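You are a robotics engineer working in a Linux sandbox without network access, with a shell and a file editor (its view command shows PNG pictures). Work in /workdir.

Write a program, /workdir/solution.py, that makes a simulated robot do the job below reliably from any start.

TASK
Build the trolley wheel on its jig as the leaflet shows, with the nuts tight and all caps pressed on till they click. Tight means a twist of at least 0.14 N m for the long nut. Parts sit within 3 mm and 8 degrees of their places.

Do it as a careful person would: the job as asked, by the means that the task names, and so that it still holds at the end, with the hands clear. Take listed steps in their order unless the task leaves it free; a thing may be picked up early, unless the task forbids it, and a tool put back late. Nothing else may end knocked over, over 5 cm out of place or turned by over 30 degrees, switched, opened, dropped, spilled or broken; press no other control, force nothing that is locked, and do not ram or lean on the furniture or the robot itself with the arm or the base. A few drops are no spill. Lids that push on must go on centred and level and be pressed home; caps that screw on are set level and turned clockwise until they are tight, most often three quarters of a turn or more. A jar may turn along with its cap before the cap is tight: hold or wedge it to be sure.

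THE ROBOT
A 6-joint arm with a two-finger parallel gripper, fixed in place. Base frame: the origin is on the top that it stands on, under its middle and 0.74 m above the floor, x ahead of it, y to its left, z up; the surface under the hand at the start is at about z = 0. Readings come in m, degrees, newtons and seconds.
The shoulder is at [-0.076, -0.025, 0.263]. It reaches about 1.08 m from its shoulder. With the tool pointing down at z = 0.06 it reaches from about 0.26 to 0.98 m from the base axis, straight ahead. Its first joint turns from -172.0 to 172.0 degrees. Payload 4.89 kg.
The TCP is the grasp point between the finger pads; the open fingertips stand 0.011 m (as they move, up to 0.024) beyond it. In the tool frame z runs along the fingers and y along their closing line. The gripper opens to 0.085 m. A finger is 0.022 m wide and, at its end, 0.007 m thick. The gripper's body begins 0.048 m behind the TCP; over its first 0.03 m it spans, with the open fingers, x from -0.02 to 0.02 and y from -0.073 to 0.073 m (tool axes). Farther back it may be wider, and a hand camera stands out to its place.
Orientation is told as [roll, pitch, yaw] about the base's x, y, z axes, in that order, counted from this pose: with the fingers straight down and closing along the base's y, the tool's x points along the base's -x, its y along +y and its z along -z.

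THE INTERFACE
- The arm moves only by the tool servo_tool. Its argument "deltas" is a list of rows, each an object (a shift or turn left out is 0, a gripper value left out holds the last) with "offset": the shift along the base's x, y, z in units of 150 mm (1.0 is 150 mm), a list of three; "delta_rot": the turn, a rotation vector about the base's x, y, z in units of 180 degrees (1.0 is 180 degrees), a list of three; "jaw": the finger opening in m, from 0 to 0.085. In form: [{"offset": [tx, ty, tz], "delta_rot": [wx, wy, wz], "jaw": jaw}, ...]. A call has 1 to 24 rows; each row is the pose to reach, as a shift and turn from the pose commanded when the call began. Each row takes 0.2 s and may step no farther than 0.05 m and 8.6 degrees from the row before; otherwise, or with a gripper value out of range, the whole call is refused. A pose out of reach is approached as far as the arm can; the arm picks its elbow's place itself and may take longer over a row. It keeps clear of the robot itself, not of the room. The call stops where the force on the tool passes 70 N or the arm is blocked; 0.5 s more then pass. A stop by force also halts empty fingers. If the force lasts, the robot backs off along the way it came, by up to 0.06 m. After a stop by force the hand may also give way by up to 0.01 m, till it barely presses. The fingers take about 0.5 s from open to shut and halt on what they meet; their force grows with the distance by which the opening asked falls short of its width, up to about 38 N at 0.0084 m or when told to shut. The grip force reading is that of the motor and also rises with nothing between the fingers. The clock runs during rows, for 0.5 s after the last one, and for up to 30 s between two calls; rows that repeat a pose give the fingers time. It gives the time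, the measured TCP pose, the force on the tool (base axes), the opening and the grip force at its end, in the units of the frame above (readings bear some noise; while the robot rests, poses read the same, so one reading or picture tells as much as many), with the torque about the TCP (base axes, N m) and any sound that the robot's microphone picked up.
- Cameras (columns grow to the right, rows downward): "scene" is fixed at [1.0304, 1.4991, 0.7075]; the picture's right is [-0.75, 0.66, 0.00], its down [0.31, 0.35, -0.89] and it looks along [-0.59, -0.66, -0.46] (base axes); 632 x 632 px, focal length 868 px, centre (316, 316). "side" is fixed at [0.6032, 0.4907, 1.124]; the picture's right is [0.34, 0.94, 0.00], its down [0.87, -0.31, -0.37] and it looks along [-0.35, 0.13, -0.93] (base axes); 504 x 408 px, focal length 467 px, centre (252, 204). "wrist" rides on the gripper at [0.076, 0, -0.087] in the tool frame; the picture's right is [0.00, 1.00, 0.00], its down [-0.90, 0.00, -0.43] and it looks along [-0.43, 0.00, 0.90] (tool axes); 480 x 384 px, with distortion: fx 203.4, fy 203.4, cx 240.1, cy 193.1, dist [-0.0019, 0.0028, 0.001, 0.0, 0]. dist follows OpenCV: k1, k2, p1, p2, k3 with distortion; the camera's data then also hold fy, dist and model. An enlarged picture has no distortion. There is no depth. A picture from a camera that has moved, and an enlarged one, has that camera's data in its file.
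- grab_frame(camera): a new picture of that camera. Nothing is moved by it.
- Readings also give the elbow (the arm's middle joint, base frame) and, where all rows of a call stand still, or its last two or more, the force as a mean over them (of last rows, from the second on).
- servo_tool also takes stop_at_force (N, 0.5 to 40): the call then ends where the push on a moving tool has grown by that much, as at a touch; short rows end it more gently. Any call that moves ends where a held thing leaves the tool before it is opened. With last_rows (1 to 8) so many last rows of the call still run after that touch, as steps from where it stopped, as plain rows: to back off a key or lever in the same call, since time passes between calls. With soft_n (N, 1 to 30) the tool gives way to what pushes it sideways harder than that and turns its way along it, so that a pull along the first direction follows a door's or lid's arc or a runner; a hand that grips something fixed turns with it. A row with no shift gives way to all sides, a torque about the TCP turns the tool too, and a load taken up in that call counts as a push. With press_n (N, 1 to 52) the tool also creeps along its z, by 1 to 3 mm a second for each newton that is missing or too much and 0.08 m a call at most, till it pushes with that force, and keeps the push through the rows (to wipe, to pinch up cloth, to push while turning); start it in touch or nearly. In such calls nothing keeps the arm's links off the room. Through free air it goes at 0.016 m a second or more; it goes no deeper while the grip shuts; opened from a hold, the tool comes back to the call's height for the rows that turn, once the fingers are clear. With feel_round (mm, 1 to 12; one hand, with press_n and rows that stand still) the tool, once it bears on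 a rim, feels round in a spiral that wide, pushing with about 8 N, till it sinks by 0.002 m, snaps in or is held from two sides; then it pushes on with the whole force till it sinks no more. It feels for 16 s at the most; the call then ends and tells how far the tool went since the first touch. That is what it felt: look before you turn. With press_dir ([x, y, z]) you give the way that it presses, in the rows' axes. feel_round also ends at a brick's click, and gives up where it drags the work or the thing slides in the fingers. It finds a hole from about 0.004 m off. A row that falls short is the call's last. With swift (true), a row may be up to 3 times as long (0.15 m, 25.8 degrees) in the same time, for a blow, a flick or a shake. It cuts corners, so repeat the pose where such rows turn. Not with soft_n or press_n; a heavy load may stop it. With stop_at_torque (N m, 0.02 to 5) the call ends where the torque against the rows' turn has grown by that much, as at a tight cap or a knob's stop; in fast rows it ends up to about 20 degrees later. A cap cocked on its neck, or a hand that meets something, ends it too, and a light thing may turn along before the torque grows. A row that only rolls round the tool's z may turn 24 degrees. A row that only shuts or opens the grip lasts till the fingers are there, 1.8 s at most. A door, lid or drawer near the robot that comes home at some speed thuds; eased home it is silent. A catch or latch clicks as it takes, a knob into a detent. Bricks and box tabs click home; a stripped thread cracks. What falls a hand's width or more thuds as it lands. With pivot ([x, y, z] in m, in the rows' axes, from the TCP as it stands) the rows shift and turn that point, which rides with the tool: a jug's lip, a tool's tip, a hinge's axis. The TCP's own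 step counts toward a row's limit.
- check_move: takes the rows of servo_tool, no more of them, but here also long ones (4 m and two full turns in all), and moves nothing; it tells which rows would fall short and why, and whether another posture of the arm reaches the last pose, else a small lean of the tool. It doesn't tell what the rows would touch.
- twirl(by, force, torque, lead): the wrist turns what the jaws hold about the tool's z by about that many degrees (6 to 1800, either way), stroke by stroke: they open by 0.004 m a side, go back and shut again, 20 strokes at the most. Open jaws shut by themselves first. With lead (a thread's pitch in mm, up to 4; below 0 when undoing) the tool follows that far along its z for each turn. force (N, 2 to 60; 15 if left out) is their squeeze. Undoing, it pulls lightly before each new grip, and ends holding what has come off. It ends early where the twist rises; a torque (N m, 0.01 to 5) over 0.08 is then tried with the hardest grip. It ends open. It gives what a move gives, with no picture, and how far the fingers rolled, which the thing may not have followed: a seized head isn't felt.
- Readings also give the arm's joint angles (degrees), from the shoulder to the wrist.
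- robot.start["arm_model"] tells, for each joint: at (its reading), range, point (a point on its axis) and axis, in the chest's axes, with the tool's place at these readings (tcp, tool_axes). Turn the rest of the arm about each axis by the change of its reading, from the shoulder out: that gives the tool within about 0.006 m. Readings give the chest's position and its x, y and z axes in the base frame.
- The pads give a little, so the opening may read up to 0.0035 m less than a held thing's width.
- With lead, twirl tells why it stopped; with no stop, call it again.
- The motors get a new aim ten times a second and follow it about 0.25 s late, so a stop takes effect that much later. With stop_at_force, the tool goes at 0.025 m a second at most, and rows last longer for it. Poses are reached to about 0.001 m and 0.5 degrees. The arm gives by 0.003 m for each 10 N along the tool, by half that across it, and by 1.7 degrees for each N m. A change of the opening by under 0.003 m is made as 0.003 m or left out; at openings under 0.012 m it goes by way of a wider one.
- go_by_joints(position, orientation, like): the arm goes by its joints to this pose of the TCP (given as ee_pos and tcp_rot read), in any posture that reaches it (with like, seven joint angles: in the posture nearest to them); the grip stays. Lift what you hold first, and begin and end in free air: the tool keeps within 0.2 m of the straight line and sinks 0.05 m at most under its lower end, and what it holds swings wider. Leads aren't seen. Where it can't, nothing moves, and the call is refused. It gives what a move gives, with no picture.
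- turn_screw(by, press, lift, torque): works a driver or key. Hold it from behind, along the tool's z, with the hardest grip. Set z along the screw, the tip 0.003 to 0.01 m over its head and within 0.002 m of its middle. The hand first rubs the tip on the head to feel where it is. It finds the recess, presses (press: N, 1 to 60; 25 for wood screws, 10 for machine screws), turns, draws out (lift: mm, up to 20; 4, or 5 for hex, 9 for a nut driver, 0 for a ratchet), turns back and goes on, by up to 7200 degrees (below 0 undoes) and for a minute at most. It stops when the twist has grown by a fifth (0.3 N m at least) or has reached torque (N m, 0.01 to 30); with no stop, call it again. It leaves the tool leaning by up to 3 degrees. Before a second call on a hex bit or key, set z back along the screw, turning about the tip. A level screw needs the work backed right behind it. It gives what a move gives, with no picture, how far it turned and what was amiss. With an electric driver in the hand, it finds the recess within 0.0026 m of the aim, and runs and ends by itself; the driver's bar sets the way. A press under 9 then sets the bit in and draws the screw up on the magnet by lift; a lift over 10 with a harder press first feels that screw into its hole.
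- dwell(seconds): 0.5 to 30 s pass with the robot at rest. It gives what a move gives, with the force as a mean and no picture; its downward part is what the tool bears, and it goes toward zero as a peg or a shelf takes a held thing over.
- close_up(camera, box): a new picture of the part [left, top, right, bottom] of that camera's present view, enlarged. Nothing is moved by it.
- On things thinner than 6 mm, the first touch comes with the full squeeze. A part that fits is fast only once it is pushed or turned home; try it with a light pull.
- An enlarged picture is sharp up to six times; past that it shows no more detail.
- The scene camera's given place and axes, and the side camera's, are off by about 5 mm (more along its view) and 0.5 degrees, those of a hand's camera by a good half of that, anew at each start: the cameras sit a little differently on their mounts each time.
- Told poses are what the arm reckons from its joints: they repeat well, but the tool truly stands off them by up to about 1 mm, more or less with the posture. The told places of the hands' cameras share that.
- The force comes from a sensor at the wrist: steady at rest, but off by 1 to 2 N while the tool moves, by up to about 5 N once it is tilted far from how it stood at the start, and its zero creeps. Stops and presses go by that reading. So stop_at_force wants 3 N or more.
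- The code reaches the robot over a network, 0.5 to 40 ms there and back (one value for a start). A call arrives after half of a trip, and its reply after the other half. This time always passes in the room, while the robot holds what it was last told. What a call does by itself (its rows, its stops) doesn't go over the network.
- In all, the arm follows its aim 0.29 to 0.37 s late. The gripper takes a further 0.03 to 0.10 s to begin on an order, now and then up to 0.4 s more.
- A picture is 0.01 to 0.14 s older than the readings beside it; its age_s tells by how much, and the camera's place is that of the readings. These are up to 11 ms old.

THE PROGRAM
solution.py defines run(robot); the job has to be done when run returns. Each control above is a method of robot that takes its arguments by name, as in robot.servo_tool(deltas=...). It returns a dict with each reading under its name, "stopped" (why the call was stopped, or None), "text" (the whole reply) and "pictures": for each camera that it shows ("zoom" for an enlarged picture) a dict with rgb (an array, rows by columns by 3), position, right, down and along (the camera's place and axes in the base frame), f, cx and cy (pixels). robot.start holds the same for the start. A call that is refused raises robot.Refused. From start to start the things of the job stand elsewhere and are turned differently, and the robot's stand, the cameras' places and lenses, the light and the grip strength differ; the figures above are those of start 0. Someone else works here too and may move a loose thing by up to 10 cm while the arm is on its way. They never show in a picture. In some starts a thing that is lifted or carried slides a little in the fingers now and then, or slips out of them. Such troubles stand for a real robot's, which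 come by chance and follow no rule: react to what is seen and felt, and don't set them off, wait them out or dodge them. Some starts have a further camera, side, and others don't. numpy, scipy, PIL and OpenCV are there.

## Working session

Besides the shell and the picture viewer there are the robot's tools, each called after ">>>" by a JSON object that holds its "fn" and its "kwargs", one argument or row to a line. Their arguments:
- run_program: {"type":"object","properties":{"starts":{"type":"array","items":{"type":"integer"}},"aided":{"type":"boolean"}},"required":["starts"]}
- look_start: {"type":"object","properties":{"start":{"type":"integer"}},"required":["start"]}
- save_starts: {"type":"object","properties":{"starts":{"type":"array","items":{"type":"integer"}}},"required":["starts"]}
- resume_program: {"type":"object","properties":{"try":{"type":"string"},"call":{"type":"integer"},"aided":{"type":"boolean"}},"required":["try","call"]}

Start 0 reads:
clock: 0.0
ee_pos: [-0.1541, 0.4207, 0.3394]
tcp_rot: [-0.1, 0.0, -0.1]
wrist_force: [0.0, 0.0, 0.0]
moment: [0.0, 0.0, 0.0]
grip_width: 0.0853
finger_force: 0.0
joint angles: [100.4, -3.4, 0.0, 109.0, 105.6, 90.0, 100.5]
elbow: [0.058, -0.026, 0.6869]
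chest position: [-0.0, -0.0002, 0.2631]
chest axes: [[1.0, 0.0, 0.0], [0.0, 1.0, 0.0], [0.0, 0.0, 1.0]]
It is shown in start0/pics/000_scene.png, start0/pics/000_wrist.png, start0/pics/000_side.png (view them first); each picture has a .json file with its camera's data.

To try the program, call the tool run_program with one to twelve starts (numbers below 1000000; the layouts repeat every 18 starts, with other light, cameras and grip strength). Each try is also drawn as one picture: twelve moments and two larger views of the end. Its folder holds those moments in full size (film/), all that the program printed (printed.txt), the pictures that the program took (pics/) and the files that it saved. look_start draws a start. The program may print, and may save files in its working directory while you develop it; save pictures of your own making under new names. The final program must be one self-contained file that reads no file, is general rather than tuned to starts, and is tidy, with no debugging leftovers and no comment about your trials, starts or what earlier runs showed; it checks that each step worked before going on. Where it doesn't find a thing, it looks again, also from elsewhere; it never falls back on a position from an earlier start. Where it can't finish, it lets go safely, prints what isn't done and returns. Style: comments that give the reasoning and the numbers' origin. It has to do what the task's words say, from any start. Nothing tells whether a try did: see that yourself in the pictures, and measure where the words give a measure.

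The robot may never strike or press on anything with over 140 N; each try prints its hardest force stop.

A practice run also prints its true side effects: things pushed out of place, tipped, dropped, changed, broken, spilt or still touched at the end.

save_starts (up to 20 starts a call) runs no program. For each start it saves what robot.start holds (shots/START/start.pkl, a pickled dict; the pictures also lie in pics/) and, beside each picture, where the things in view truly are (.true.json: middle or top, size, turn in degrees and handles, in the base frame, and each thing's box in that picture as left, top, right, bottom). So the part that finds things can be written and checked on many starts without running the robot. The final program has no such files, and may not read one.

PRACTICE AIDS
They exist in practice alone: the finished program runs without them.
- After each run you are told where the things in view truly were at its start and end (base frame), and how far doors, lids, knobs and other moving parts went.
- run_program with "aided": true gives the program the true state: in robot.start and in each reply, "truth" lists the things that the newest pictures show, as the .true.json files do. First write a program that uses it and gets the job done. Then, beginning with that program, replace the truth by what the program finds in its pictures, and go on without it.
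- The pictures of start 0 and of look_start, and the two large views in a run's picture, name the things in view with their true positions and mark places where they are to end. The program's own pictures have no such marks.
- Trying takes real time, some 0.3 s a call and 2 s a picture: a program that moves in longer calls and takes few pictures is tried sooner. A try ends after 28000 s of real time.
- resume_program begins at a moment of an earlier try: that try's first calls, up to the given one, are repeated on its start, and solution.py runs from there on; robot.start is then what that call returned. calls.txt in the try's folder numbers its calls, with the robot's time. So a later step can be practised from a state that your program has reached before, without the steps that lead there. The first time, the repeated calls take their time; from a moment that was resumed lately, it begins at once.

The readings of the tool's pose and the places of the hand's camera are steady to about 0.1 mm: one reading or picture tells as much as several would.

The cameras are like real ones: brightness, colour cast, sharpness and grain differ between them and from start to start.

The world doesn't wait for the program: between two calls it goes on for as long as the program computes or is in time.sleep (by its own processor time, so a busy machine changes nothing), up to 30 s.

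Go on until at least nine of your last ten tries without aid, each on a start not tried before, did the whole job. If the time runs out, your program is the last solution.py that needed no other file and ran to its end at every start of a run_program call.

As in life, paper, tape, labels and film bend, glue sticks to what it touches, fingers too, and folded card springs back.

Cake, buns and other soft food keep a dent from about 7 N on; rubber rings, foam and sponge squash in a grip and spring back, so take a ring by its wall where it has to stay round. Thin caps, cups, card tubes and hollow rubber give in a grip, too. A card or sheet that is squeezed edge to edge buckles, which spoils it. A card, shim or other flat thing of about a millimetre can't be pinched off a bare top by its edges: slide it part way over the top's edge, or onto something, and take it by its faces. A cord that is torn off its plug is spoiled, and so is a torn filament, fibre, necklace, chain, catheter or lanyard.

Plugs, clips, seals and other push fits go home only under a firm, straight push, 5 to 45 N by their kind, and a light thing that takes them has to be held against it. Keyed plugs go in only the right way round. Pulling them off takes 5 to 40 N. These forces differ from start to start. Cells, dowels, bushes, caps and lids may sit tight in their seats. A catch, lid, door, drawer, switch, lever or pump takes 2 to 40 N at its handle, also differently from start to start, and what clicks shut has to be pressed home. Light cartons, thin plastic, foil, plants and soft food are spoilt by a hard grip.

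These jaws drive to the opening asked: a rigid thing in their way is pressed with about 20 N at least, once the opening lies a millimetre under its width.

```bash
cd /workdir; ls -laR . | head -50; cat start0/pics/*.json; nproc; free -g; python3 -c "import cv2, scipy, numpy; print(cv2.__version__, scipy.__version__, numpy.__version__)"
```

```text
.:
total 16
drwxr-xr-x  4 agent agent 4096 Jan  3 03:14 .
drwxr-xr-x 22 root  root  4096 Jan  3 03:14 ..
drwxr-xr-x  2 agent agent 4096 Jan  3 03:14 pics
drwxr-xr-x  3 agent agent 4096 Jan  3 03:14 start0

./pics:
total 8
drwxr-xr-x 2 agent agent 4096 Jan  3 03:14 .
drwxr-xr-x 4 agent agent 4096 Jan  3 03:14 ..

./start0:
total 12
drwxr-xr-x 3 agent agent 4096 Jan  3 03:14 .
drwxr-xr-x 4 agent agent 4096 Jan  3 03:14 ..
drwxr-xr-x 2 agent agent 4096 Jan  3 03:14 pics

./start0/pics:
total 1200
drwxr-xr-x 2 agent agent   4096 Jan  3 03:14 .
drwxr-xr-x 3 agent agent   4096 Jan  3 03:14 ..
-rw-r--r-- 1 agent agent    197 Jan  1  1970 000_scene.json
-rw-r--r-- 1 agent agent 602416 Jan  1  1970 000_scene.png
-rw-r--r-- 1 agent agent    195 Jan  1  1970 000_side.json
-rw-r--r-- 1 agent agent 362508 Jan  1  1970 000_side.png
-rw-r--r-- 1 agent agent    272 Jan  1  1970 000_wrist.json
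-rw-r--r-- 1 agent agent 236340 Jan  1  1970 000_wrist.png
{"position": [1.0304, 1.4991, 0.7075], "right": [-0.7471, 0.6647, 0.0], "down": [0.308, 0.3461, -0.8862], "along": [-0.5891, -0.6621, -0.4633], "f": 868.2, "cx": 316.0, "cy": 316.0, "age_s": 0.018}{"position": [0.6032, 0.4907, 1.124], "right": [0.3355, 0.942, 0.0], "down": [0.8736, -0.3111, -0.3741], "along": [-0.3524, 0.1255, -0.9274], "f": 466.8, "cx": 252.0, "cy": 204.0, "age_s": 0.029}{"position": [-0.2304, 0.4203, 0.4268], "right": [0.0011, 1.0, -0.0016], "down": [0.9027, -0.0003, 0.4302], "along": [0.4302, -0.0019, -0.9027], "f": 203.4, "cx": 240.1, "cy": 193.1, "fy": 203.4, "dist": [-0.0019, 0.0028, 0.001, 0.0, 0], "model": "radial", "age_s": 0.028}2
               total        used        free      shared  buff/cache   available
Mem:               3           0           3           0           0           3
Swap:              0           0           0
4.12.0 1.16.1 2.3.5
```

View /workdir/start0/pics/000_scene.png

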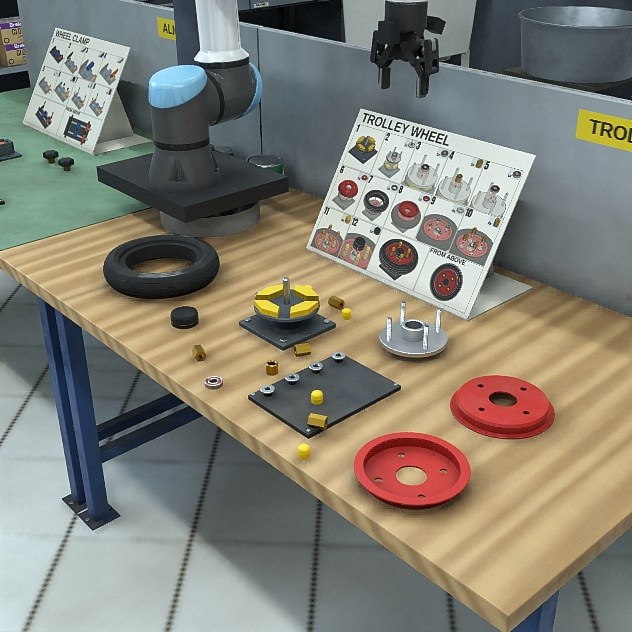

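View /workdir/start0/pics/000_wrist.png

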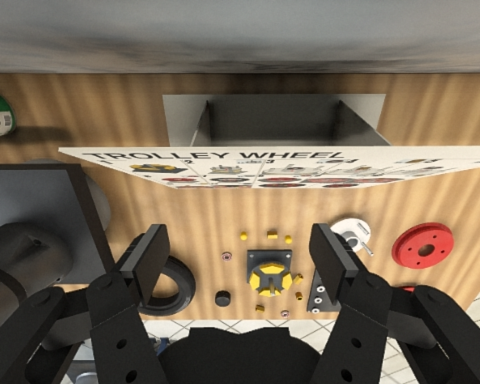

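View /workdir/start0/pics/000_side.png

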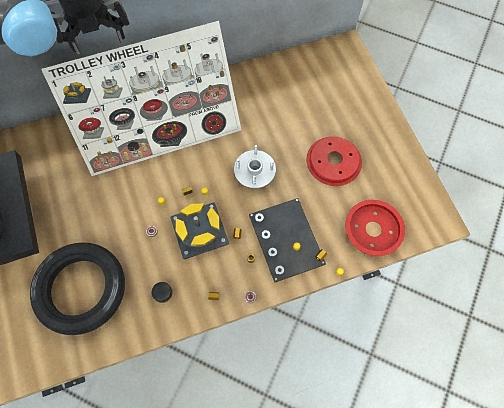

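>>> {"fn": "look_start", "kwargs": {
  "start": 0
}}

```text
clock: 0.0
ee_pos: [-0.1541, 0.4207, 0.3394]
tcp_rot: [-0.1, 0.0, -0.1]
wrist_force: [0.0, 0.0, 0.0]
moment: [0.0, 0.0, 0.0]
grip_width: 0.0853
finger_force: 0.0
joint angles: [100.4, -3.4, 0.0, 109.0, 105.6, 90.0, 100.5]
elbow: [0.058, -0.026, 0.6869]
chest position: [-0.0, -0.0002, 0.2631]
chest axes: [[1.0, 0.0, 0.0], [0.0, 1.0, 0.0], [0.0, 0.0, 1.0]]
pictures: runs/001_start0/pics/000_scene.png, runs/001_start0/pics/000_wrist.png, runs/001_start0/pics/000_side.png
```

>>> {"fn": "save_starts", "kwargs": {
  "starts": [0,1,2,3,4,5,6,7,8,9,10,11,12,13,14,15,16,17]
}}

```text
shots/0: start.pkl, 
shots/1: start.pkl, 
shots/2: start.pkl, 
shots/3: start.pkl, 
shots/4: start.pkl, 
shots/5: start.pkl, 
shots/6: start.pkl, 
shots/7: start.pkl, pics/000_scene.true.json, pics/000_wrist.true.json, pics/000_side.true.json
shots/8: start.pkl, pics/000_scene.true.json, pics/000_wrist.true.json, pics/000_side.true.json
shots/9: start.pkl, pics/000_scene.true.json, pics/000_wrist.true.json, pics/000_side.true.json
shots/10: start.pkl, pics/000_scene.true.json, pics/000_wrist.true.json, pics/000_side.true.json
shots/11: start.pkl, 
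shots/12: start.pkl, 
shots/13: start.pkl, 
shots/14: start.pkl, 
shots/15: start.pkl, 
shots/16: start.pkl, 
shots/17: start.pkl, 
```

```bash
cd /workdir; ls -R shots/0 shots/7 runs; cat shots/0/pics/000_scene.true.json; python3 -c "
import pickle
s=pickle.load(open('shots/0/start.pkl','rb'))
for k,v in s.items():
    if k!='pictures': print(k,':',v)
"
```

```text
runs:
001_start0

runs/001_start0:
pics

runs/001_start0/pics:
000_scene.json
000_scene.png
000_side.json
000_side.png
000_wrist.json
000_wrist.png

shots/0:
pics
start.pkl

shots/0/pics:
000_scene.json
000_scene.png
000_side.json
000_side.png
000_wrist.json
000_wrist.png

shots/7:
pics
start.pkl

shots/7/pics:
000_scene.json
000_scene.png
000_scene.true.json
000_side.json
000_side.png
000_side.true.json
000_wrist.json
000_wrist.png
000_wrist.true.json
stopped : None
text : clock: 0.0
ee_pos: [-0.1541, 0.4207, 0.3394]
tcp_rot: [-0.1, 0.0, -0.1]
wrist_force: [0.0, 0.0, 0.0]
moment: [0.0, 0.0, 0.0]
grip_width: 0.0853
finger_force: 0.0
joint angles: [100.4, -3.4, 0.0, 109.0, 105.6, 90.0, 100.5]
elbow: [0.058, -0.026, 0.6869]
chest position: [-0.0, -0.0002, 0.2631]
chest axes: [[1.0, 0.0, 0.0], [0.0, 1.0, 0.0], [0.0, 0.0, 1.0]]
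clock : 0.0
ee_pos : [-0.1541, 0.4207, 0.3394]
tcp_rot : [-0.1, 0.0, -0.1]
wrist_force : [0.0, 0.0, 0.0]
moment : [0.0, 0.0, 0.0]
grip_width : 0.0853
finger_force : 0.0
joint angles : [100.4, -3.4, 0.0, 109.0, 105.6, 90.0, 100.5]
elbow : [0.058, -0.026, 0.6869]
chest position : [-0.0, -0.0002, 0.2631]
chest axes : [[1.0, 0.0, 0.0], [0.0, 1.0, 0.0], [0.0, 0.0, 1.0]]
arm_model : {'at': [100.45, -3.35, 0.0, 109.02, 105.61, 89.97, 100.52], 'range': [[-170.0, 170.0], [-95.0, 112.0], [0.0, 0.0], [2.0, 164.0], [-66.0, 273.0], [-170.0, 170.0], [-175.0, 175.0]], 'point': [[0.06, 0.0, 0.0], [-0.0757, -0.025, 0.0], [-0.0757, -0.025, 0.0], [0.0576, -0.0257, 0.4243], [-0.0108, 0.3455, 0.3185], [-0.1357, 0.3225, 0.3185], [-0.1539, 0.4207, 0.2184]], 'axis': [[0.0, 0.0, 1.0], [-0.9834, -0.1813, 0.0], [0.0, 0.0, 0.0], [-0.9834, -0.1813, 0.0], [0.9834, 0.1813, 0.0], [0.1813, -0.9834, 0.0009], [-0.0003, -0.001, -1.0]], 'slides': [False, False, False, False, False, False, False], 'tcp': [-0.1539, 0.4206, 0.0763], 'tool_axes': [[-1.0, 0.0013, 0.0003], [0.0013, 1.0, -0.001], [-0.0003, -0.001, -1.0]]}cat: shots/0/pics/000_scene.true.json: No such file or directory
```

View /workdir/runs/001_start0/pics/000_scene.png

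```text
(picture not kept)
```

```bash
cd /workdir; for i in 7 8 9 10; do echo == $i; cat shots/$i/pics/000_scene.true.json; echo; cat shots/$i/pics/000_side.true.json; echo;  cat shots/$i/pics/000_wrist.true.json; echo; done | cut -c1-3000; ls shots/*/pics | head -150 | tr '\n' ' '
```

```text
== 7
{"time_s": 0.0, "things": [{"name": "studded hub", "centre": [0.097, 0.606, 0.031], "size": [0.112, 0.112, 0.061], "yaw": 168.0, "tilt": 0, "foot_top_z": [0.0, 0.061], "box": [393, 294, 471, 350]}, {"name": "sealed bearing", "centre": [0.082, 0.458, 0.004], "size": [0.028, 0.028, 0.008], "yaw": 37.0, "tilt": 0, "foot_top_z": [0.0, 0.008], "box": [394, 301, 411, 311]}, {"name": "sealed bearing", "centre": [0.347, 0.583, 0.004], "size": [0.028, 0.028, 0.008], "yaw": -163.0, "tilt": 0, "foot_top_z": [0.0, 0.008], "box": [250, 346, 270, 359]}, {"name": "spacer tube", "centre": [0.395, 0.354, 0.009], "size": [0.019, 0.019, 0.018], "yaw": 157.0, "tilt": 0, "foot_top_z": [0.0, 0.018], "box": [199, 294, 211, 308]}, {"name": "rim half", "centre": [0.128, 0.915, 0.009], "size": [0.15, 0.15, 0.018], "yaw": 101.0, "tilt": 180, "foot_top_z": [0.0, 0.018], "box": [454, 408, 601, 493]}, {"name": "rim half", "centre": [0.336, 0.933, 0.009], "size": [0.15, 0.15, 0.018], "yaw": 116.0, "tilt": 0, "foot_top_z": [0.0, 0.018], "box": [265, 438, 423, 536]}, {"name": "solid tyre", "centre": [0.119, 0.233, 0.025], "size": [0.222, 0.222, 0.05], "yaw": 91.0, "tilt": 0, "foot_top_z": [0.0, 0.05], "box": [283, 235, 398, 286]}, {"name": "flat washer", "centre": [0.367, 0.653, 0.019], "size": [0.022, 0.022, 0.003], "yaw": 90.0, "tilt": 0, "foot_top_z": [0.017, 0.02], "box": [247, 360, 264, 369]}, {"name": "flat washer", "centre": [0.319, 0.653, 0.019], "size": [0.022, 0.022, 0.003], "yaw": 90.0, "tilt":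 0, "foot_top_z": [0.017, 0.02], "box": [283, 356, 299, 365]}, {"name": "flat washer", "centre": [0.271, 0.653, 0.019], "size": [0.022, 0.022, 0.003], "yaw": 90.0, "tilt": 0, "foot_top_z": [0.017, 0.02], "box": [318, 352, 334, 360]}, {"name": "flat washer", "centre": [0.223, 0.653, 0.019], "size": [0.022, 0.022, 0.003], "yaw": 90.0, "tilt": 0, "foot_top_z": [0.017, 0.02], "box": [352, 348, 368, 356]}, {"name": "long nut", "centre": [0.339, 0.786, 0.009], "size": [0.017, 0.02, 0.024], "yaw": -83.0, "tilt": 90, "foot_top_z": [0.0, 0.017], "box": [289, 405, 316, 427]}, {"name": "stud cap", "centre": [0.147, 0.717, 0.009], "size": [0.017, 0.017, 0.017], "yaw": -82.0, "tilt": 0, "foot_top_z": [0.0, 0.017], "box": [424, 364, 438, 380]}, {"name": "long nut", "centre": [0.317, 0.349, 0.009], "size": [0.017, 0.02, 0.024], "yaw": -19.0, "tilt": 90, "foot_top_z": [0.0, 0.017], "box": [244, 289, 256, 303]}, {"name": "stud cap", "centre": [0.276, 0.577, 0.009], "size": [0.017, 0.017, 0.017], "yaw": -153.0, "tilt": 0, "foot_top_z": [0.0, 0.017], "box": [302, 336, 314, 350]}, {"name": "long nut", "centre": [0.345, 0.453, 0.009], "size": [0.017, 0.02, 0.024], "yaw": -91.0, "tilt": 90, "foot_top_z": [0.0, 0.017], "box": [236, 311, 254, 325]}]}
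{"time_s": 0.0, "things": [{"name": "studded hub", "centre": [0.097, 0.606, 0.031], "size": [0.112, 0.112, 0.061], "yaw": 168.0, "tilt": 0, "foot_top_z": [0.0, 0.061], "box": [233, 145, 278, 188]}, {"name": "sealed bearing", "centre": [0.082, 0.458, 0.004], "size": [0.028, 0.028, 0.008], "yaw": 37.0, "tilt": 0, "foot_top_z": [0.0, 0.008], "box": [190, 163, 202, 175]}, {"name": "sealed bearing", "centre": [0.347, 0.583, 0.004], "size": [0.028, 0.028, 0.008], "yaw": -163.0, "tilt": 0, "foot_top_z": [0.0, 0.008], "box": [253, 261, 265, 273]}, {"name": "spacer tube", "centre": [0.395, 0.354, 0.009], "size": [0.019, 0.019, 0.018], "yaw": 157.0, "tilt": 0, "foot_top_z": [0.0, 0.018], "box": [157, 295, 167, 304]}, {"name": "rim half", "centre": [0.128, 0.915, 0.009], "size": [0.15, 0.15, 0.018], "yaw": 101.0, "tilt": 180, "foot_top_z": [0.0, 0.018], "box": [349, 138, 409, 194]}, {"name": "rim half", "centre": [0.336, 0.933, 0.009], "size": [0.15, 0.15, 0.018], "yaw": 116.0, "tilt": 0, "foot_top_z": [0.0, 0.018], "box": [374, 213, 438, 276]}, {"name": "solid tyre", "centre": [0.119, 0.233, 0.025], "size": [0.222, 0.222, 0.05], "yaw": 91.0, "tilt": 0, "foot_top_z": [0.0, 0.05], "box": [58, 148, 150, 235]}, {"name": "flat washer", "centre": [0.367, 0.653, 0.019], "size": [0.022, 0.022, 0.003], "yaw": 90.0, "tilt": 0, "foot_top_z": [0.017, 0.02], "box": [285, 266, 295, 276]}, {"name": "flat washer", "centre": [0.319, 0.653, 0.019], "size": [0.022, 0.022, 0.003], "yaw": 90.0, "tilt": 0, "foot_top_z": [0.017, 0.02], "box": [282, 246, 292, 255]}, {"name": "flat washer", "centre": [0.271, 0.653, 0.019], "size": [0.022, 0.022, 0.003], "yaw": 90.0, "tilt": 0, "foot_top_z": [0.017, 0.02], "box": [279, 226, 289, 236]}, {"name": "flat washer", "centre": [0.223, 0.653, 0.019], "size": [0.022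, 0.022, 0.003], "yaw": 90.0, "tilt": 0, "foot_top_z": [0.017, 0.02], "box": [277, 207, 286, 216]}, {"name": "long nut", "centre": [0.339, 0.786, 0.009], "size": [0.017, 0.02, 0.024], "yaw": -83.0, "tilt": 90, "foot_top_z": [0.0, 0.017], "box": [338, 247, 349, 259]}, {"name": "stud cap", "centre": [0.147, 0.717, 0.009], "size": [0.017, 0.017, 0.017], "yaw": -82.0, "tilt": 0, "foot_top_z": [0.0, 0.017], "box": [299, 177, 306, 185]}, {"name": "long nut", "centre": [0.317, 0.349, 0.009], "size": [0.017, 0.02, 0.024], "yaw": -19.0, "tilt": 90, "foot_top_z": [0.0, 0.017], "box": [152, 262, 164, 271]}, {"name": "stud cap", "centre": [0.276, 0.577, 0.009], "size": [0.017, 0.017, 0.017], "yaw": -153.0, "tilt": 0, "foot_top_z": [0.0, 0.017], "box": [249, 234, 256, 242]}, {"name": "long nut", "centre": [0.345, 0.453, 0.009], "size": [0.017, 0.02, 0.024], "yaw": -91.0, "tilt": 90, "foot_top_z": [0.0, 0.017], "box": [198, 266, 208, 279]}]}
{"time_s": 0.0, "things": [{"name": "studded hub", "centre": [0.097, 0.606, 0.031], "size": [0.112, 0.112, 0.061], "yaw": 168.0, "tilt": 0, "foot_top_z": [0.0, 0.061], "box": [293, 214, 351, 263]}, {"name": "sealed bearing", "centre": [0.082, 0.458, 0.004], "size": [0.028, 0.028, 0.008], "yaw": 37.0, "tilt": 0, "foot_top_z": [0.0, 0.008], "box": [244, 222, 257, 234]}, {"name": "sealed bearing", "centre": [0.347, 0.583, 0.004], "size": [0.028, 0.028, 0.008], "yaw": -163.0, "tilt": 0, "foot_top_z": [0.0, 0.008], "box": [289, 304, 299, 314]}, {"name": "spacer tube", "centre": [0.395, 0.354, 0.009], "size": [0.019, 0.019, 0.018], "yaw": 157.0, "tilt": 0, "foot_top_z": [0.0, 0.018], "box": [207, 316, 214, 327]}, {"name": "rim half", "centre": [0.128, 0.915, 0.009], "size": [0.15, 0.15, 0.018], "yaw": 101.0, "tilt": 180, "foot_top_z": [0.0, 0.018], "box":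 [416, 218, 484, 273]}, {"name": "rim half", "centre": [0.336, 0.933, 0.009], "size": [0.15, 0.15, 0.018], "yaw": 116.0, "tilt": 0, "foot_top_z": [0.0, 0.018], "box": [403, 290, 460, 310]}, {"name": "solid tyre", "centre": [0.119, 0.233, 0.025], "size": [0.222, 0.222, 0.05], "yaw": 91.0, "tilt": 0, "foot_top_z": [0.0, 0.05], "box": [90, 201, 198, 289]}, {"name": "flat washer", "centre": [0.367, 0.653, 0.019], "size": [0.022, 0.022, 0.003], "yaw": 90.0, "tilt": 0, "foot_top_z": [0.017, 0.02], "box": [315, 316, 324, 322]}, {"name": "flat washer", "centre": [0.319, 0.653, 0.019], "size": [0.022, 0.022, 0.003], "yaw": 90.0, "tilt": 0, "foot_top_z": [0.017, 0.02], "box": [319, 304, 328, 311]}, {"name": "flat washer", "centre": [0.271, 0.653, 0.019], "size": [0.022, 0.022, 0.003], "yaw": 90.0, "tilt": 0, "foot_top_z": [0.017, 0.02], "box": [322, 292, 329, 298]}, {"name": "flat washer", "centre": [0.223, 0.653, 0.019], "size": [0.022, 0.022, 0.003], "yaw": 90.0, "tilt": 0, "foot_top_z": [0.017, 0.02]}, {"name": "long nut", "centre": [0.339, 0.786, 0.009], "size": [0.017, 0.02, 0.024], "yaw": -83.0, "tilt": 90, "foot_top_z": [0.0, 0.017]}, {"name": "stud cap", "centre": [0.147, 0.717, 0.009], "size": [0.017, 0.017, 0.017], "yaw": -82.0, "tilt": 0, "foot_top_z": [0.0, 0.017], "box": [357, 249, 368, 259]}, {"name": "long nut", "centre": [0.317, 0.349, 0.009], "size": [0.017, 0.02, 0.024], "yaw": -19.0, "tilt": 90, "foot_top_z": [0.0, 0.017], "box": [202, 298, 213, 307]}, {"name": "stud cap", "centre": [0.276, 0.577, 0.009], "size": [0.017, 0.017, 0.017], "yaw": -153.0, "tilt": 0, "foot_top_z": [0.0, 0.017], "box": [292, 288, 299, 297]}, {"name": "long nut", "centre": [0.345, 0.453, 0.009], "size": [0.017, 0.02, 0.024], "yaw": -91.0, "tilt": 90, "foot_top_z": [0.0, 0.017], "box": [242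, 303, 250, 315]}]}
== 8
{"time_s": 0.0, "things": [{"name": "studded hub", "centre": [0.084, 0.704, 0.031], "size": [0.112, 0.112, 0.061], "yaw": 97.0, "tilt": 0, "foot_top_z": [0.0, 0.061], "box": [392, 293, 460, 360]}, {"name": "sealed bearing", "centre": [0.203, 0.602, 0.004], "size": [0.028, 0.028, 0.008], "yaw": 133.0, "tilt": 0, "foot_top_z": [0.0, 0.008], "box": [333, 289, 349, 304]}, {"name": "sealed bearing", "centre": [0.043, 0.505, 0.004], "size": [0.028, 0.028, 0.008], "yaw": -158.0, "tilt": 0, "foot_top_z": [0.0, 0.008], "box": [405, 233, 421, 247]}, {"name": "spacer tube", "centre": [0.322, 0.501, 0.009], "size": [0.019, 0.019, 0.018], "yaw": -166.0, "tilt": 0, "foot_top_z": [0.0, 0.018], "box": [258, 254, 269, 268]}, {"name": "rim half", "centre": [0.055, 0.892, 0.009], "size": [0.15, 0.15, 0.018], "yaw": 103.0, "tilt": 180, "foot_top_z": [0.0, 0.018], "box": [431, 388, 530, 481]}, {"name": "rim half", "centre": [0.278, 0.924, 0.009], "size": [0.15, 0.15, 0.018], "yaw": 165.0, "tilt": 0, "foot_top_z": [0.0, 0.018], "box": [291, 431, 396, 534]}, {"name": "solid tyre", "centre": [0.243, 0.211, 0.025], "size": [0.222, 0.222, 0.05], "yaw": 84.0, "tilt": 0, "foot_top_z": [0.0, 0.05], "box": [223, 100, 331, 184]}, {"name": "flat washer", "centre": [0.367, 0.653, 0.019], "size": [0.022, 0.022, 0.003], "yaw": 90.0, "tilt": 0, "foot_top_z": [0.017, 0.02], "box": [245, 327, 259, 339]}, {"name": "flat washer", "centre": [0.319, 0.653, 0.019], "size": [0.022, 0.022, 0.003], "yaw": 90.0, "tilt": 0, "foot_top_z": [0.017, 0.02], "box": [274, 322, 287, 334]}, {"name": "flat washer", "centre": [0.271, 0.653, 0.019], "size": [0.022, 0.022, 0.003], "yaw": 90.0, "tilt": 0, "foot_top_z": [0.017, 0.02], "box": [302, 317, 316, 329]}, {"name": "flat washer", "centre": [0.223, 0.653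, 0.019], "size": [0.022, 0.022, 0.003], "yaw": 90.0, "tilt": 0, "foot_top_z": [0.017, 0.02], "box": [331, 312, 344, 324]}, {"name": "long nut", "centre": [0.308, 0.725, 0.017], "size": [0.017, 0.02, 0.024], "yaw": 97.0, "tilt": 90, "foot_top_z": [0.008, 0.025], "box": [287, 357, 306, 373]}, {"name": "stud cap", "centre": [0.35, 0.361, 0.009], "size": [0.017, 0.017, 0.017], "yaw": -46.0, "tilt": 0, "foot_top_z": [0.0, 0.017], "box": [232, 202, 241, 213]}, {"name": "long nut", "centre": [0.163, 0.386, 0.009], "size": [0.017, 0.02, 0.024], "yaw": -57.0, "tilt": 90, "foot_top_z": [0.0, 0.017], "box": [327, 194, 343, 210]}, {"name": "stud cap", "centre": [0.297, 0.558, 0.009], "size": [0.017, 0.017, 0.017], "yaw": -80.0, "tilt": 0, "foot_top_z": [0.0, 0.017], "box": [278, 278, 288, 291]}, {"name": "long nut", "centre": [0.037, 0.574, 0.009], "size": [0.017, 0.02, 0.024], "yaw": 153.0, "tilt": 90, "foot_top_z": [0.0, 0.017], "box": [422, 258, 433, 275]}]}
{"time_s": 0.0, "things": [{"name": "studded hub", "centre": [0.084, 0.704, 0.031], "size": [0.112, 0.112, 0.061], "yaw": 97.0, "tilt": 0, "foot_top_z": [0.0, 0.061], "box": [281, 124, 328, 170]}, {"name": "sealed bearing", "centre": [0.203, 0.602, 0.004], "size": [0.028, 0.028, 0.008], "yaw": 133.0, "tilt": 0, "foot_top_z": [0.0, 0.008], "box": [245, 178, 257, 190]}, {"name": "sealed bearing", "centre": [0.043, 0.505, 0.004], "size": [0.028, 0.028, 0.008], "yaw": -158.0, "tilt": 0, "foot_top_z": [0.0, 0.008], "box": [223, 107, 235, 118]}, {"name": "spacer tube", "centre": [0.322, 0.501, 0.009], "size": [0.019, 0.019, 0.018], "yaw": -166.0, "tilt": 0, "foot_top_z": [0.0, 0.018], "box": [193, 217, 202, 226]}, {"name": "rim half", "centre": [0.055, 0.892, 0.009], "size": [0.15, 0.15, 0.018], "yaw": 103.0, "tilt": 180, "foot_top_z":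 [0.0, 0.018], "box": [351, 125, 413, 185]}, {"name": "rim half", "centre": [0.278, 0.924, 0.009], "size": [0.15, 0.15, 0.018], "yaw": 165.0, "tilt": 0, "foot_top_z": [0.0, 0.018], "box": [346, 215, 410, 280]}, {"name": "solid tyre", "centre": [0.243, 0.211, 0.025], "size": [0.222, 0.222, 0.05], "yaw": 84.0, "tilt": 0, "foot_top_z": [0.0, 0.05], "box": [40, 114, 134, 205]}, {"name": "flat washer", "centre": [0.367, 0.653, 0.019], "size": [0.022, 0.022, 0.003], "yaw": 90.0, "tilt": 0, "foot_top_z": [0.017, 0.02], "box": [251, 251, 260, 261]}, {"name": "flat washer", "centre": [0.319, 0.653, 0.019], "size": [0.022, 0.022, 0.003], "yaw": 90.0, "tilt": 0, "foot_top_z": [0.017, 0.02], "box": [256, 231, 265, 241]}, {"name": "flat washer", "centre": [0.271, 0.653, 0.019], "size": [0.022, 0.022, 0.003], "yaw": 90.0, "tilt": 0, "foot_top_z": [0.017, 0.02], "box": [261, 211, 270, 221]}, {"name": "flat washer", "centre": [0.223, 0.653, 0.019], "size": [0.022, 0.022, 0.003], "yaw": 90.0, "tilt": 0, "foot_top_z": [0.017, 0.02], "box": [266, 192, 275, 201]}, {"name": "long nut", "centre": [0.308, 0.725, 0.017], "size": [0.017, 0.02, 0.024], "yaw": 97.0, "tilt": 90, "foot_top_z": [0.008, 0.025], "box": [287, 233, 296, 244]}, {"name": "stud cap", "centre": [0.35, 0.361, 0.009], "size": [0.017, 0.017, 0.017], "yaw": -46.0, "tilt": 0, "foot_top_z": [0.0, 0.017], "box": [133, 215, 141, 223]}, {"name": "long nut", "centre": [0.163, 0.386, 0.009], "size": [0.017, 0.02, 0.024], "yaw": -57.0, "tilt": 90, "foot_top_z": [0.0, 0.017], "box": [163, 140, 174, 153]}, {"name": "stud cap", "centre": [0.297, 0.558, 0.009], "size": [0.017, 0.017, 0.017], "yaw": -80.0, "tilt": 0, "foot_top_z": [0.0, 0.017], "box": [220, 214, 227, 222]}, {"name": "long nut", "centre": [0.037, 0.574, 0.009], "size": [0.017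, 0.02, 0.024], "yaw": 153.0, "tilt": 90, "foot_top_z": [0.0, 0.017], "box": [251, 111, 263, 122]}]}
{"time_s": 0.0, "things": [{"name": "studded hub", "centre": [0.084, 0.704, 0.031], "size": [0.112, 0.112, 0.061], "yaw": 97.0, "tilt": 0, "foot_top_z": [0.0, 0.061]}, {"name": "sealed bearing", "centre": [0.203, 0.602, 0.004], "size": [0.028, 0.028, 0.008], "yaw": 133.0, "tilt": 0, "foot_top_z": [0.0, 0.008], "box": [390, 22, 409, 44]}, {"name": "sealed bearing", "centre": [0.043, 0.505, 0.004], "size": [0.028, 0.028, 0.008], "yaw": -158.0, "tilt": 0, "foot_top_z": [0.0, 0.008]}, {"name": "spacer tube", "centre": [0.322, 0.501, 0.009], "size": [0.019, 0.019, 0.018], "yaw": -166.0, "tilt": 0, "foot_top_z": [0.0, 0.018], "box": [324, 101, 337, 112]}, {"name": "rim half", "centre": [0.055, 0.892, 0.009], "size": [0.15, 0.15, 0.018], "yaw": 103.0, "tilt": 180, "foot_top_z": [0.0, 0.018]}, {"name": "rim half", "centre": [0.278, 0.924, 0.009], "size": [0.15, 0.15, 0.018], "yaw": 165.0, "tilt": 0, "foot_top_z": [0.0, 0.018]}, {"name": "solid tyre", "centre": [0.243, 0.211, 0.025], "size": [0.222, 0.222, 0.05], "yaw": 84.0, "tilt": 0, "foot_top_z": [0.0, 0.05], "box": [114, -1, 242, 123]}, {"name": "flat washer", "centre": [0.367, 0.653, 0.019], "size": [0.022, 0.022, 0.003], "yaw": 90.0, "tilt": 0, "foot_top_z": [0.017, 0.02], "box": [396, 124, 408, 136]}, {"name": "flat washer", "centre": [0.319, 0.653, 0.019], "size": [0.022, 0.022, 0.003], "yaw": 90.0, "tilt": 0, "foot_top_z": [0.017, 0.02], "box": [404, 99, 417, 111]}, {"name": "flat washer", "centre": [0.271, 0.653, 0.019], "size": [0.022, 0.022, 0.003], "yaw": 90.0, "tilt": 0, "foot_top_z": [0.017, 0.02], "box": [413, 69, 426, 83]}, {"name": "flat washer", "centre": [0.223, 0.653, 0.019], "size": [0.022, 0.022, 0.003], "yaw":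 90.0, "tilt": 0, "foot_top_z": [0.017, 0.02], "box": [423, 37, 438, 52]}, {"name": "long nut", "centre": [0.308, 0.725, 0.017], "size": [0.017, 0.02, 0.024], "yaw": 97.0, "tilt": 90, "foot_top_z": [0.008, 0.025], "box": [442, 90, 457, 106]}, {"name": "stud cap", "centre": [0.35, 0.361, 0.009], "size": [0.017, 0.017, 0.017], "yaw": -46.0, "tilt": 0, "foot_top_z": [0.0, 0.017], "box": [256, 116, 265, 125]}, {"name": "long nut", "centre": [0.163, 0.386, 0.009], "size": [0.017, 0.02, 0.024], "yaw": -57.0, "tilt": 90, "foot_top_z": [0.0, 0.017], "box": [272, -1, 289, 15]}, {"name": "stud cap", "centre": [0.297, 0.558, 0.009], "size": [0.017, 0.017, 0.017], "yaw": -80.0, "tilt": 0, "foot_top_z": [0.0, 0.017], "box": [356, 87, 368, 97]}, {"name": "long nut", "centre": [0.037, 0.574, 0.009], "size": [0.017, 0.02, 0.024], "yaw": 153.0, "tilt": 90, "foot_top_z": [0.0, 0.017]}]}
< truncated lines 9-11 >
...: 0, "foot_top_z": [0.017, 0.02], "box": [288, 214, 297, 222]}, {"name": "flat washer", "centre": [0.223, 0.653, 0.019], "size": [0.022, 0.022, 0.003], "yaw": 90.0, "tilt": 0, "foot_top_z": [0.017, 0.02], "box": [281, 196, 290, 205]}, {"name": "long nut", "centre": [0.133, 0.611, 0.009], "size": [0.017, 0.02, 0.024], "yaw": -46.0, "tilt": 90, "foot_top_z": [0.0, 0.017], "box": [250, 171, 262, 180]}, {"name": "stud cap", "centre": [0.305, 0.48, 0.009], "size": [0.017, 0.017, 0.017], "yaw": 91.0, "tilt": 0, "foot_top_z": [0.0, 0.017], "box": [224, 252, 232, 261]}, {"name": "long nut", "centre": [0.305, 0.531, 0.009], "size": [0.017, 0.02, 0.024], "yaw": -44.0, "tilt": 90, "foot_top_z": [0.0, 0.017], "box": [243, 244, 255, 254]}, {"name": "stud cap", "centre": [0.305, 0.575, 0.009], "size": [0.017, 0.017, 0.017], "yaw": -149.0, "tilt": 0, "foot_top_z": [0.0, 0.017], "box": [263, 239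, 270, 247]}, {"name": "long nut", "centre": [0.385, 0.336, 0.009], "size": [0.017, 0.02, 0.024], "yaw": 18.0, "tilt": 90, "foot_top_z": [0.0, 0.017], "box": [171, 304, 185, 317]}]}
{"time_s": 0.0, "things": [{"name": "studded hub", "centre": [0.101, 0.705, 0.031], "size": [0.112, 0.112, 0.061], "yaw": 101.0, "tilt": 0, "foot_top_z": [0.0, 0.061], "box": [278, 189, 333, 244]}, {"name": "sealed bearing", "centre": [0.384, 0.522, 0.004], "size": [0.028, 0.028, 0.008], "yaw": -55.0, "tilt": 0, "foot_top_z": [0.0, 0.008], "box": [218, 298, 229, 307]}, {"name": "sealed bearing", "centre": [0.238, 0.403, 0.004], "size": [0.028, 0.028, 0.008], "yaw": -179.0, "tilt": 0, "foot_top_z": [0.0, 0.008], "box": [165, 256, 178, 267]}, {"name": "spacer tube", "centre": [0.087, 0.44, 0.009], "size": [0.019, 0.019, 0.018], "yaw": 31.0, "tilt": 0, "foot_top_z": [0.0, 0.018], "box": [171, 202, 183, 214]}, {"name": "rim half", "centre": [0.111, 0.886, 0.009], "size": [0.15, 0.15, 0.018], "yaw": 102.0, "tilt": 180, "foot_top_z": [0.0, 0.018], "box": [351, 183, 426, 244]}, {"name": "rim half", "centre": [0.354, 0.877, 0.009], "size": [0.15, 0.15, 0.018], "yaw": -142.0, "tilt": 0, "foot_top_z": [0.0, 0.018]}, {"name": "solid tyre", "centre": [0.138, 0.252, 0.025], "size": [0.222, 0.222, 0.05], "yaw": 88.0, "tilt": 0, "foot_top_z": [0.0, 0.05], "box": [27, 184, 143, 277]}, {"name": "flat washer", "centre": [0.367, 0.653, 0.019], "size": [0.022, 0.022, 0.003], "yaw": 90.0, "tilt": 0, "foot_top_z": [0.017, 0.02], "box": [268, 299, 277, 306]}, {"name": "flat washer", "centre": [0.319, 0.653, 0.019], "size": [0.022, 0.022, 0.003], "yaw": 90.0, "tilt": 0, "foot_top_z": [0.017, 0.02], "box": [269, 286, 278, 294]}, {"name": "flat washer", "centre": [0.271, 0.653, 0.019], "size": [0.022, 0.022, 0.003], "yaw":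 90.0, "tilt": 0, "foot_top_z": [0.017, 0.02], "box": [270, 272, 280, 280]}, {"name": "flat washer", "centre": [0.223, 0.653, 0.019], "size": [0.022, 0.022, 0.003], "yaw": 90.0, "tilt": 0, "foot_top_z": [0.017, 0.02], "box": [272, 257, 281, 264]}, {"name": "long nut", "centre": [0.133, 0.611, 0.009], "size": [0.017, 0.02, 0.024], "yaw": -46.0, "tilt": 90, "foot_top_z": [0.0, 0.017], "box": [252, 220, 266, 233]}, {"name": "stud cap", "centre": [0.305, 0.48, 0.009], "size": [0.017, 0.017, 0.017], "yaw": 91.0, "tilt": 0, "foot_top_z": [0.0, 0.017], "box": [201, 283, 209, 287]}, {"name": "long nut", "centre": [0.305, 0.531, 0.009], "size": [0.017, 0.02, 0.024], "yaw": -44.0, "tilt": 90, "foot_top_z": [0.0, 0.017], "box": [219, 277, 231, 289]}, {"name": "stud cap", "centre": [0.305, 0.575, 0.009], "size": [0.017, 0.017, 0.017], "yaw": -149.0, "tilt": 0, "foot_top_z": [0.0, 0.017], "box": [239, 278, 246, 287]}, {"name": "long nut", "centre": [0.385, 0.336, 0.009], "size": [0.017, 0.02, 0.024], "yaw": 18.0, "tilt": 90, "foot_top_z": [0.0, 0.017], "box": [148, 299, 160, 310]}]}
== 10
{"time_s": 0.0, "things": [{"name": "studded hub", "centre": [0.092, 0.696, 0.031], "size": [0.112, 0.112, 0.061], "yaw": -8.0, "tilt": 0, "foot_top_z": [0.0, 0.061], "box": [394, 322, 475, 379]}, {"name": "sealed bearing", "centre": [0.363, 0.584, 0.004], "size": [0.028, 0.028, 0.008], "yaw": -87.0, "tilt": 0, "foot_top_z": [0.0, 0.008], "box": [218, 356, 238, 368]}, {"name": "sealed bearing", "centre": [0.072, 0.395, 0.004], "size": [0.028, 0.028, 0.008], "yaw": 158.0, "tilt": 0, "foot_top_z": [0.0, 0.008], "box": [357, 308, 373, 316]}, {"name": "spacer tube", "centre": [0.409, 0.392, 0.009], "size": [0.019, 0.019, 0.018], "yaw": -164.0, "tilt": 0, "foot_top_z": [0.0, 0.018], "box": [171, 318, 183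, 331]}, {"name": "rim half", "centre": [0.08, 0.91, 0.009], "size": [0.15, 0.15, 0.018], "yaw": 119.0, "tilt": 180, "foot_top_z": [0.0, 0.018], "box": [466, 397, 605, 466]}, {"name": "rim half", "centre": [0.322, 0.946, 0.009], "size": [0.15, 0.15, 0.018], "yaw": 33.0, "tilt": 0, "foot_top_z": [0.0, 0.018], "box": [268, 432, 424, 520]}, {"name": "solid tyre", "centre": [0.286, 0.174, 0.025], "size": [0.222, 0.222, 0.05], "yaw": 85.0, "tilt": 0, "foot_top_z": [0.0, 0.05], "box": [168, 260, 279, 305]}, {"name": "flat washer", "centre": [0.367, 0.653, 0.019], "size": [0.022, 0.022, 0.003], "yaw": 90.0, "tilt": 0, "foot_top_z": [0.017, 0.02], "box": [227, 365, 244, 373]}, {"name": "flat washer", "centre": [0.319, 0.653, 0.019], "size": [0.022, 0.022, 0.003], "yaw": 90.0, "tilt": 0, "foot_top_z": [0.017, 0.02], "box": [262, 362, 278, 369]}, {"name": "flat washer", "centre": [0.271, 0.653, 0.019], "size": [0.022, 0.022, 0.003], "yaw": 90.0, "tilt": 0, "foot_top_z": [0.017, 0.02], "box": [296, 358, 312, 365]}, {"name": "flat washer", "centre": [0.223, 0.653, 0.019], "size": [0.022, 0.022, 0.003], "yaw": 90.0, "tilt": 0, "foot_top_z": [0.017, 0.02], "box": [329, 355, 344, 362]}, {"name": "long nut", "centre": [0.134, 0.589, 0.009], "size": [0.017, 0.02, 0.024], "yaw": 58.0, "tilt": 90, "foot_top_z": [0.0, 0.017], "box": [368, 339, 385, 352]}, {"name": "stud cap", "centre": [0.281, 0.385, 0.009], "size": [0.017, 0.017, 0.017], "yaw": 105.0, "tilt": 0, "foot_top_z": [0.0, 0.017], "box": [246, 312, 256, 323]}, {"name": "long nut", "centre": [0.316, 0.538, 0.009], "size": [0.017, 0.02, 0.024], "yaw": 125.0, "tilt": 90, "foot_top_z": [0.0, 0.017], "box": [242, 338, 262, 354]}, {"name": "stud cap", "centre": [0.192, 0.405, 0.009], "size": [0.017, 0.017, 0.017], "yaw": 29.0, "tilt": 0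, "foot_top_z": [0.0, 0.017]}, {"name": "long nut", "centre": [0.091, 0.547, 0.009], "size": [0.017, 0.02, 0.024], "yaw": 69.0, "tilt": 90, "foot_top_z": [0.0, 0.017], "box": [382, 329, 399, 341]}]}
{"time_s": 0.0, "things": [{"name": "studded hub", "centre": [0.092, 0.696, 0.031], "size": [0.112, 0.112, 0.061], "yaw": -8.0, "tilt": 0, "foot_top_z": [0.0, 0.061], "box": [291, 136, 339, 185]}, {"name": "sealed bearing", "centre": [0.363, 0.584, 0.004], "size": [0.028, 0.028, 0.008], "yaw": -87.0, "tilt": 0, "foot_top_z": [0.0, 0.008], "box": [230, 254, 243, 267]}, {"name": "sealed bearing", "centre": [0.072, 0.395, 0.004], "size": [0.028, 0.028, 0.008], "yaw": 158.0, "tilt": 0, "foot_top_z": [0.0, 0.008], "box": [188, 119, 200, 131]}, {"name": "spacer tube", "centre": [0.409, 0.392, 0.009], "size": [0.019, 0.019, 0.018], "yaw": -164.0, "tilt": 0, "foot_top_z": [0.0, 0.018], "box": [142, 253, 152, 262]}, {"name": "rim half", "centre": [0.08, 0.91, 0.009], "size": [0.15, 0.15, 0.018], "yaw": 119.0, "tilt": 180, "foot_top_z": [0.0, 0.018], "box": [373, 152, 438, 213]}, {"name": "rim half", "centre": [0.322, 0.946, 0.009], "size": [0.15, 0.15, 0.018], "yaw": 33.0, "tilt": 0, "foot_top_z": [0.0, 0.018], "box": [368, 252, 438, 322]}, {"name": "solid tyre", "centre": [0.286, 0.174, 0.025], "size": [0.222, 0.222, 0.05], "yaw": 85.0, "tilt": 0, "foot_top_z": [0.0, 0.05], "box": [23, 154, 83, 226]}, {"name": "flat washer", "centre": [0.367, 0.653, 0.019], "size": [0.022, 0.022, 0.003], "yaw": 90.0, "tilt": 0, "foot_top_z": [0.017, 0.02], "box": [261, 265, 271, 275]}, {"name": "flat washer", "centre": [0.319, 0.653, 0.019], "size": [0.022, 0.022, 0.003], "yaw": 90.0, "tilt": 0, "foot_top_z": [0.017, 0.02], "box": [267, 244, 277, 254]}, {"name": "flat washer", "centre": [0.271, 0.653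, 0.019], "size": [0.022, 0.022, 0.003], "yaw": 90.0, "tilt": 0, "foot_top_z": [0.017, 0.02], "box": [273, 224, 283, 234]}, {"name": "flat washer", "centre": [0.223, 0.653, 0.019], "size": [0.022, 0.022, 0.003], "yaw": 90.0, "tilt": 0, "foot_top_z": [0.017, 0.02], "box": [278, 204, 288, 214]}, {"name": "long nut", "centre": [0.134, 0.589, 0.009], "size": [0.017, 0.02, 0.024], "yaw": 58.0, "tilt": 90, "foot_top_z": [0.0, 0.017], "box": [259, 161, 272, 174]}, {"name": "stud cap", "centre": [0.281, 0.385, 0.009], "size": [0.017, 0.017, 0.017], "yaw": 105.0, "tilt": 0, "foot_top_z": [0.0, 0.017], "box": [158, 199, 167, 208]}, {"name": "long nut", "centre": [0.316, 0.538, 0.009], "size": [0.017, 0.02, 0.024], "yaw": 125.0, "tilt": 90, "foot_top_z": [0.0, 0.017], "box": [217, 229, 229, 242]}, {"name": "stud cap", "centre": [0.192, 0.405, 0.009], "size": [0.017, 0.017, 0.017], "yaw": 29.0, "tilt": 0, "foot_top_z": [0.0, 0.017], "box": [179, 166, 187, 175]}, {"name": "long nut", "centre": [0.091, 0.547, 0.009], "size": [0.017, 0.02, 0.024], "yaw": 69.0, "tilt": 90, "foot_top_z": [0.0, 0.017], "box": [248, 140, 260, 153]}]}
{"time_s": 0.0, "things": [{"name": "studded hub", "centre": [0.092, 0.696, 0.031], "size": [0.112, 0.112, 0.061], "yaw": -8.0, "tilt": 0, "foot_top_z": [0.0, 0.061]}, {"name": "sealed bearing", "centre": [0.363, 0.584, 0.004], "size": [0.028, 0.028, 0.008], "yaw": -87.0, "tilt": 0, "foot_top_z": [0.0, 0.008], "box": [306, 98, 322, 114]}, {"name": "sealed bearing", "centre": [0.072, 0.395, 0.004], "size": [0.028, 0.028, 0.008], "yaw": 158.0, "tilt": 0, "foot_top_z": [0.0, 0.008]}, {"name": "spacer tube", "centre": [0.409, 0.392, 0.009], "size": [0.019, 0.019, 0.018], "yaw": -164.0, "tilt": 0, "foot_top_z": [0.0, 0.018], "box": [208, 127, 218, 138]}, {"name": "rim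 half", "centre": [0.08, 0.91, 0.009], "size": [0.15, 0.15, 0.018], "yaw": 119.0, "tilt": 180, "foot_top_z": [0.0, 0.018]}, {"name": "rim half", "centre": [0.322, 0.946, 0.009], "size": [0.15, 0.15, 0.018], "yaw": 33.0, "tilt": 0, "foot_top_z": [0.0, 0.018], "box": [477, 76, 484, 114]}, {"name": "solid tyre", "centre": [0.286, 0.174, 0.025], "size": [0.222, 0.222, 0.05], "yaw": 85.0, "tilt": 0, "foot_top_z": [0.0, 0.05], "box": [-5, -2, 144, 127]}, {"name": "flat washer", "centre": [0.367, 0.653, 0.019], "size": [0.022, 0.022, 0.003], "yaw": 90.0, "tilt": 0, "foot_top_z": [0.017, 0.02], "box": [348, 102, 361, 115]}, {"name": "flat washer", "centre": [0.319, 0.653, 0.019], "size": [0.022, 0.022, 0.003], "yaw": 90.0, "tilt": 0, "foot_top_z": [0.017, 0.02], "box": [354, 71, 367, 86]}, {"name": "flat washer", "centre": [0.271, 0.653, 0.019], "size": [0.022, 0.022, 0.003], "yaw": 90.0, "tilt": 0, "foot_top_z": [0.017, 0.02], "box": [361, 36, 375, 53]}, {"name": "flat washer", "centre": [0.223, 0.653, 0.019], "size": [0.022, 0.022, 0.003], "yaw": 90.0, "tilt": 0, "foot_top_z": [0.017, 0.02], "box": [369, -1, 384, 15]}, {"name": "long nut", "centre": [0.134, 0.589, 0.009], "size": [0.017, 0.02, 0.024], "yaw": 58.0, "tilt": 90, "foot_top_z": [0.0, 0.017]}, {"name": "stud cap", "centre": [0.281, 0.385, 0.009], "size": [0.017, 0.017, 0.017], "yaw": 105.0, "tilt": 0, "foot_top_z": [0.0, 0.017], "box": [199, 48, 210, 61]}, {"name": "long nut", "centre": [0.316, 0.538, 0.009], "size": [0.017, 0.02, 0.024], "yaw": 125.0, "tilt": 90, "foot_top_z": [0.0, 0.017], "box": [285, 68, 302, 87]}, {"name": "stud cap", "centre": [0.192, 0.405, 0.009], "size": [0.017, 0.017, 0.017], "yaw": 29.0, "tilt": 0, "foot_top_z": [0.0, 0.017]}, {"name": "long nut", "centre": [0.091, 0.547, 0.009], "size":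 [0.017, 0.02, 0.024], "yaw": 69.0, "tilt": 90, "foot_top_z": [0.0, 0.017]}]}
shots/0/pics: 000_scene.json 000_scene.png 000_side.json 000_side.png 000_wrist.json 000_wrist.png  shots/1/pics: 000_scene.json 000_scene.png 000_side.json 000_side.png 000_wrist.json 000_wrist.png  shots/10/pics: 000_scene.json 000_scene.png 000_scene.true.json 000_side.json 000_side.png 000_side.true.json 000_wrist.json 000_wrist.png 000_wrist.true.json  shots/11/pics: 000_scene.json 000_scene.png 000_side.json 000_side.png 000_wrist.json 000_wrist.png  shots/12/pics: 000_scene.json 000_scene.png 000_side.json 000_side.png 000_wrist.json 000_wrist.png  shots/13/pics: 000_scene.json 000_scene.png 000_side.json 000_side.png 000_wrist.json 000_wrist.png  shots/14/pics: 000_scene.json 000_scene.png 000_side.json 000_side.png 000_wrist.json 000_wrist.png  shots/15/pics: 000_scene.json 000_scene.png 000_side.json 000_side.png 000_wrist.json 000_wrist.png  shots/16/pics: 000_scene.json 000_scene.png 000_side.json 000_side.png 000_wrist.json 000_wrist.png  shots/17/pics: 000_scene.json 000_scene.png 000_side.json 000_side.png 000_wrist.json 000_wrist.png  shots/2/pics: 000_scene.json 000_scene.png 000_side.json 000_side.png 000_wrist.json 000_wrist.png  shots/3/pics: 000_scene.json 000_scene.png 000_side.json 000_side.png 000_wrist.json 000_wrist.png  shots/4/pics: 000_scene.json 000_scene.png 000_side.json 000_side.png 000_wrist.json 000_wrist.png  shots/5/pics: 000_scene.json 000_scene.png 000_side.json 000_side.png 000_wrist.json 000_wrist.png  shots/6/pics: 000_scene.json 000_scene.png 000_side.json 000_side.png 000_wrist.json 000_wrist.png  shots/7/pics: 000_scene.json 000_scene.png 000_scene.true.json 000_side.json 000_side.png 000_side.true.json 000_wrist.json 000_wrist.png 000_wrist.true.json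  shots/8/pics: 000_scene.json 000_scene.png 000_scene.true.json 000_side.json 000_side.png 000_side.true.json 000_wrist.json 000_wrist.png 000_wrist.true.json  shots/9/pics: 000_scene.json 000_scene.png 000_scene.true.json 000_side.json 
```

```bash
cd /workdir; mkdir -p tmp; python3 -c "
from PIL import Image
import os
for name,rng in (('a',range(0,6)),('b',range(6,12)),('c',range(12,18))):
    W=Image.new('RGB',(632*3,632*2))
    for k,i in enumerate(rng):
        im=Image.open(f'shots/{i}/pics/000_scene.png'); print(i,im.size, os.path.exists(f'shots/{i}/pics/000_side.png'))
        W.paste(im.resize((632,int(632*im.size[1]/im.size[0]))),((k%3)*632,(k//3)*632))
    W.save(f'tmp/m_{name}.png')
"
```

```text
0 (632, 632) True
1 (632, 632) True
2 (632, 632) True
3 (632, 632) True
4 (632, 632) True
5 (632, 632) True
6 (632, 632) True
7 (632, 632) True
8 (632, 632) True
9 (632, 632) True
10 (632, 632) True
11 (632, 632) True
12 (632, 632) True
13 (632, 632) True
14 (632, 632) True
15 (632, 632) True
16 (632, 632) True
17 (632, 632) True
```

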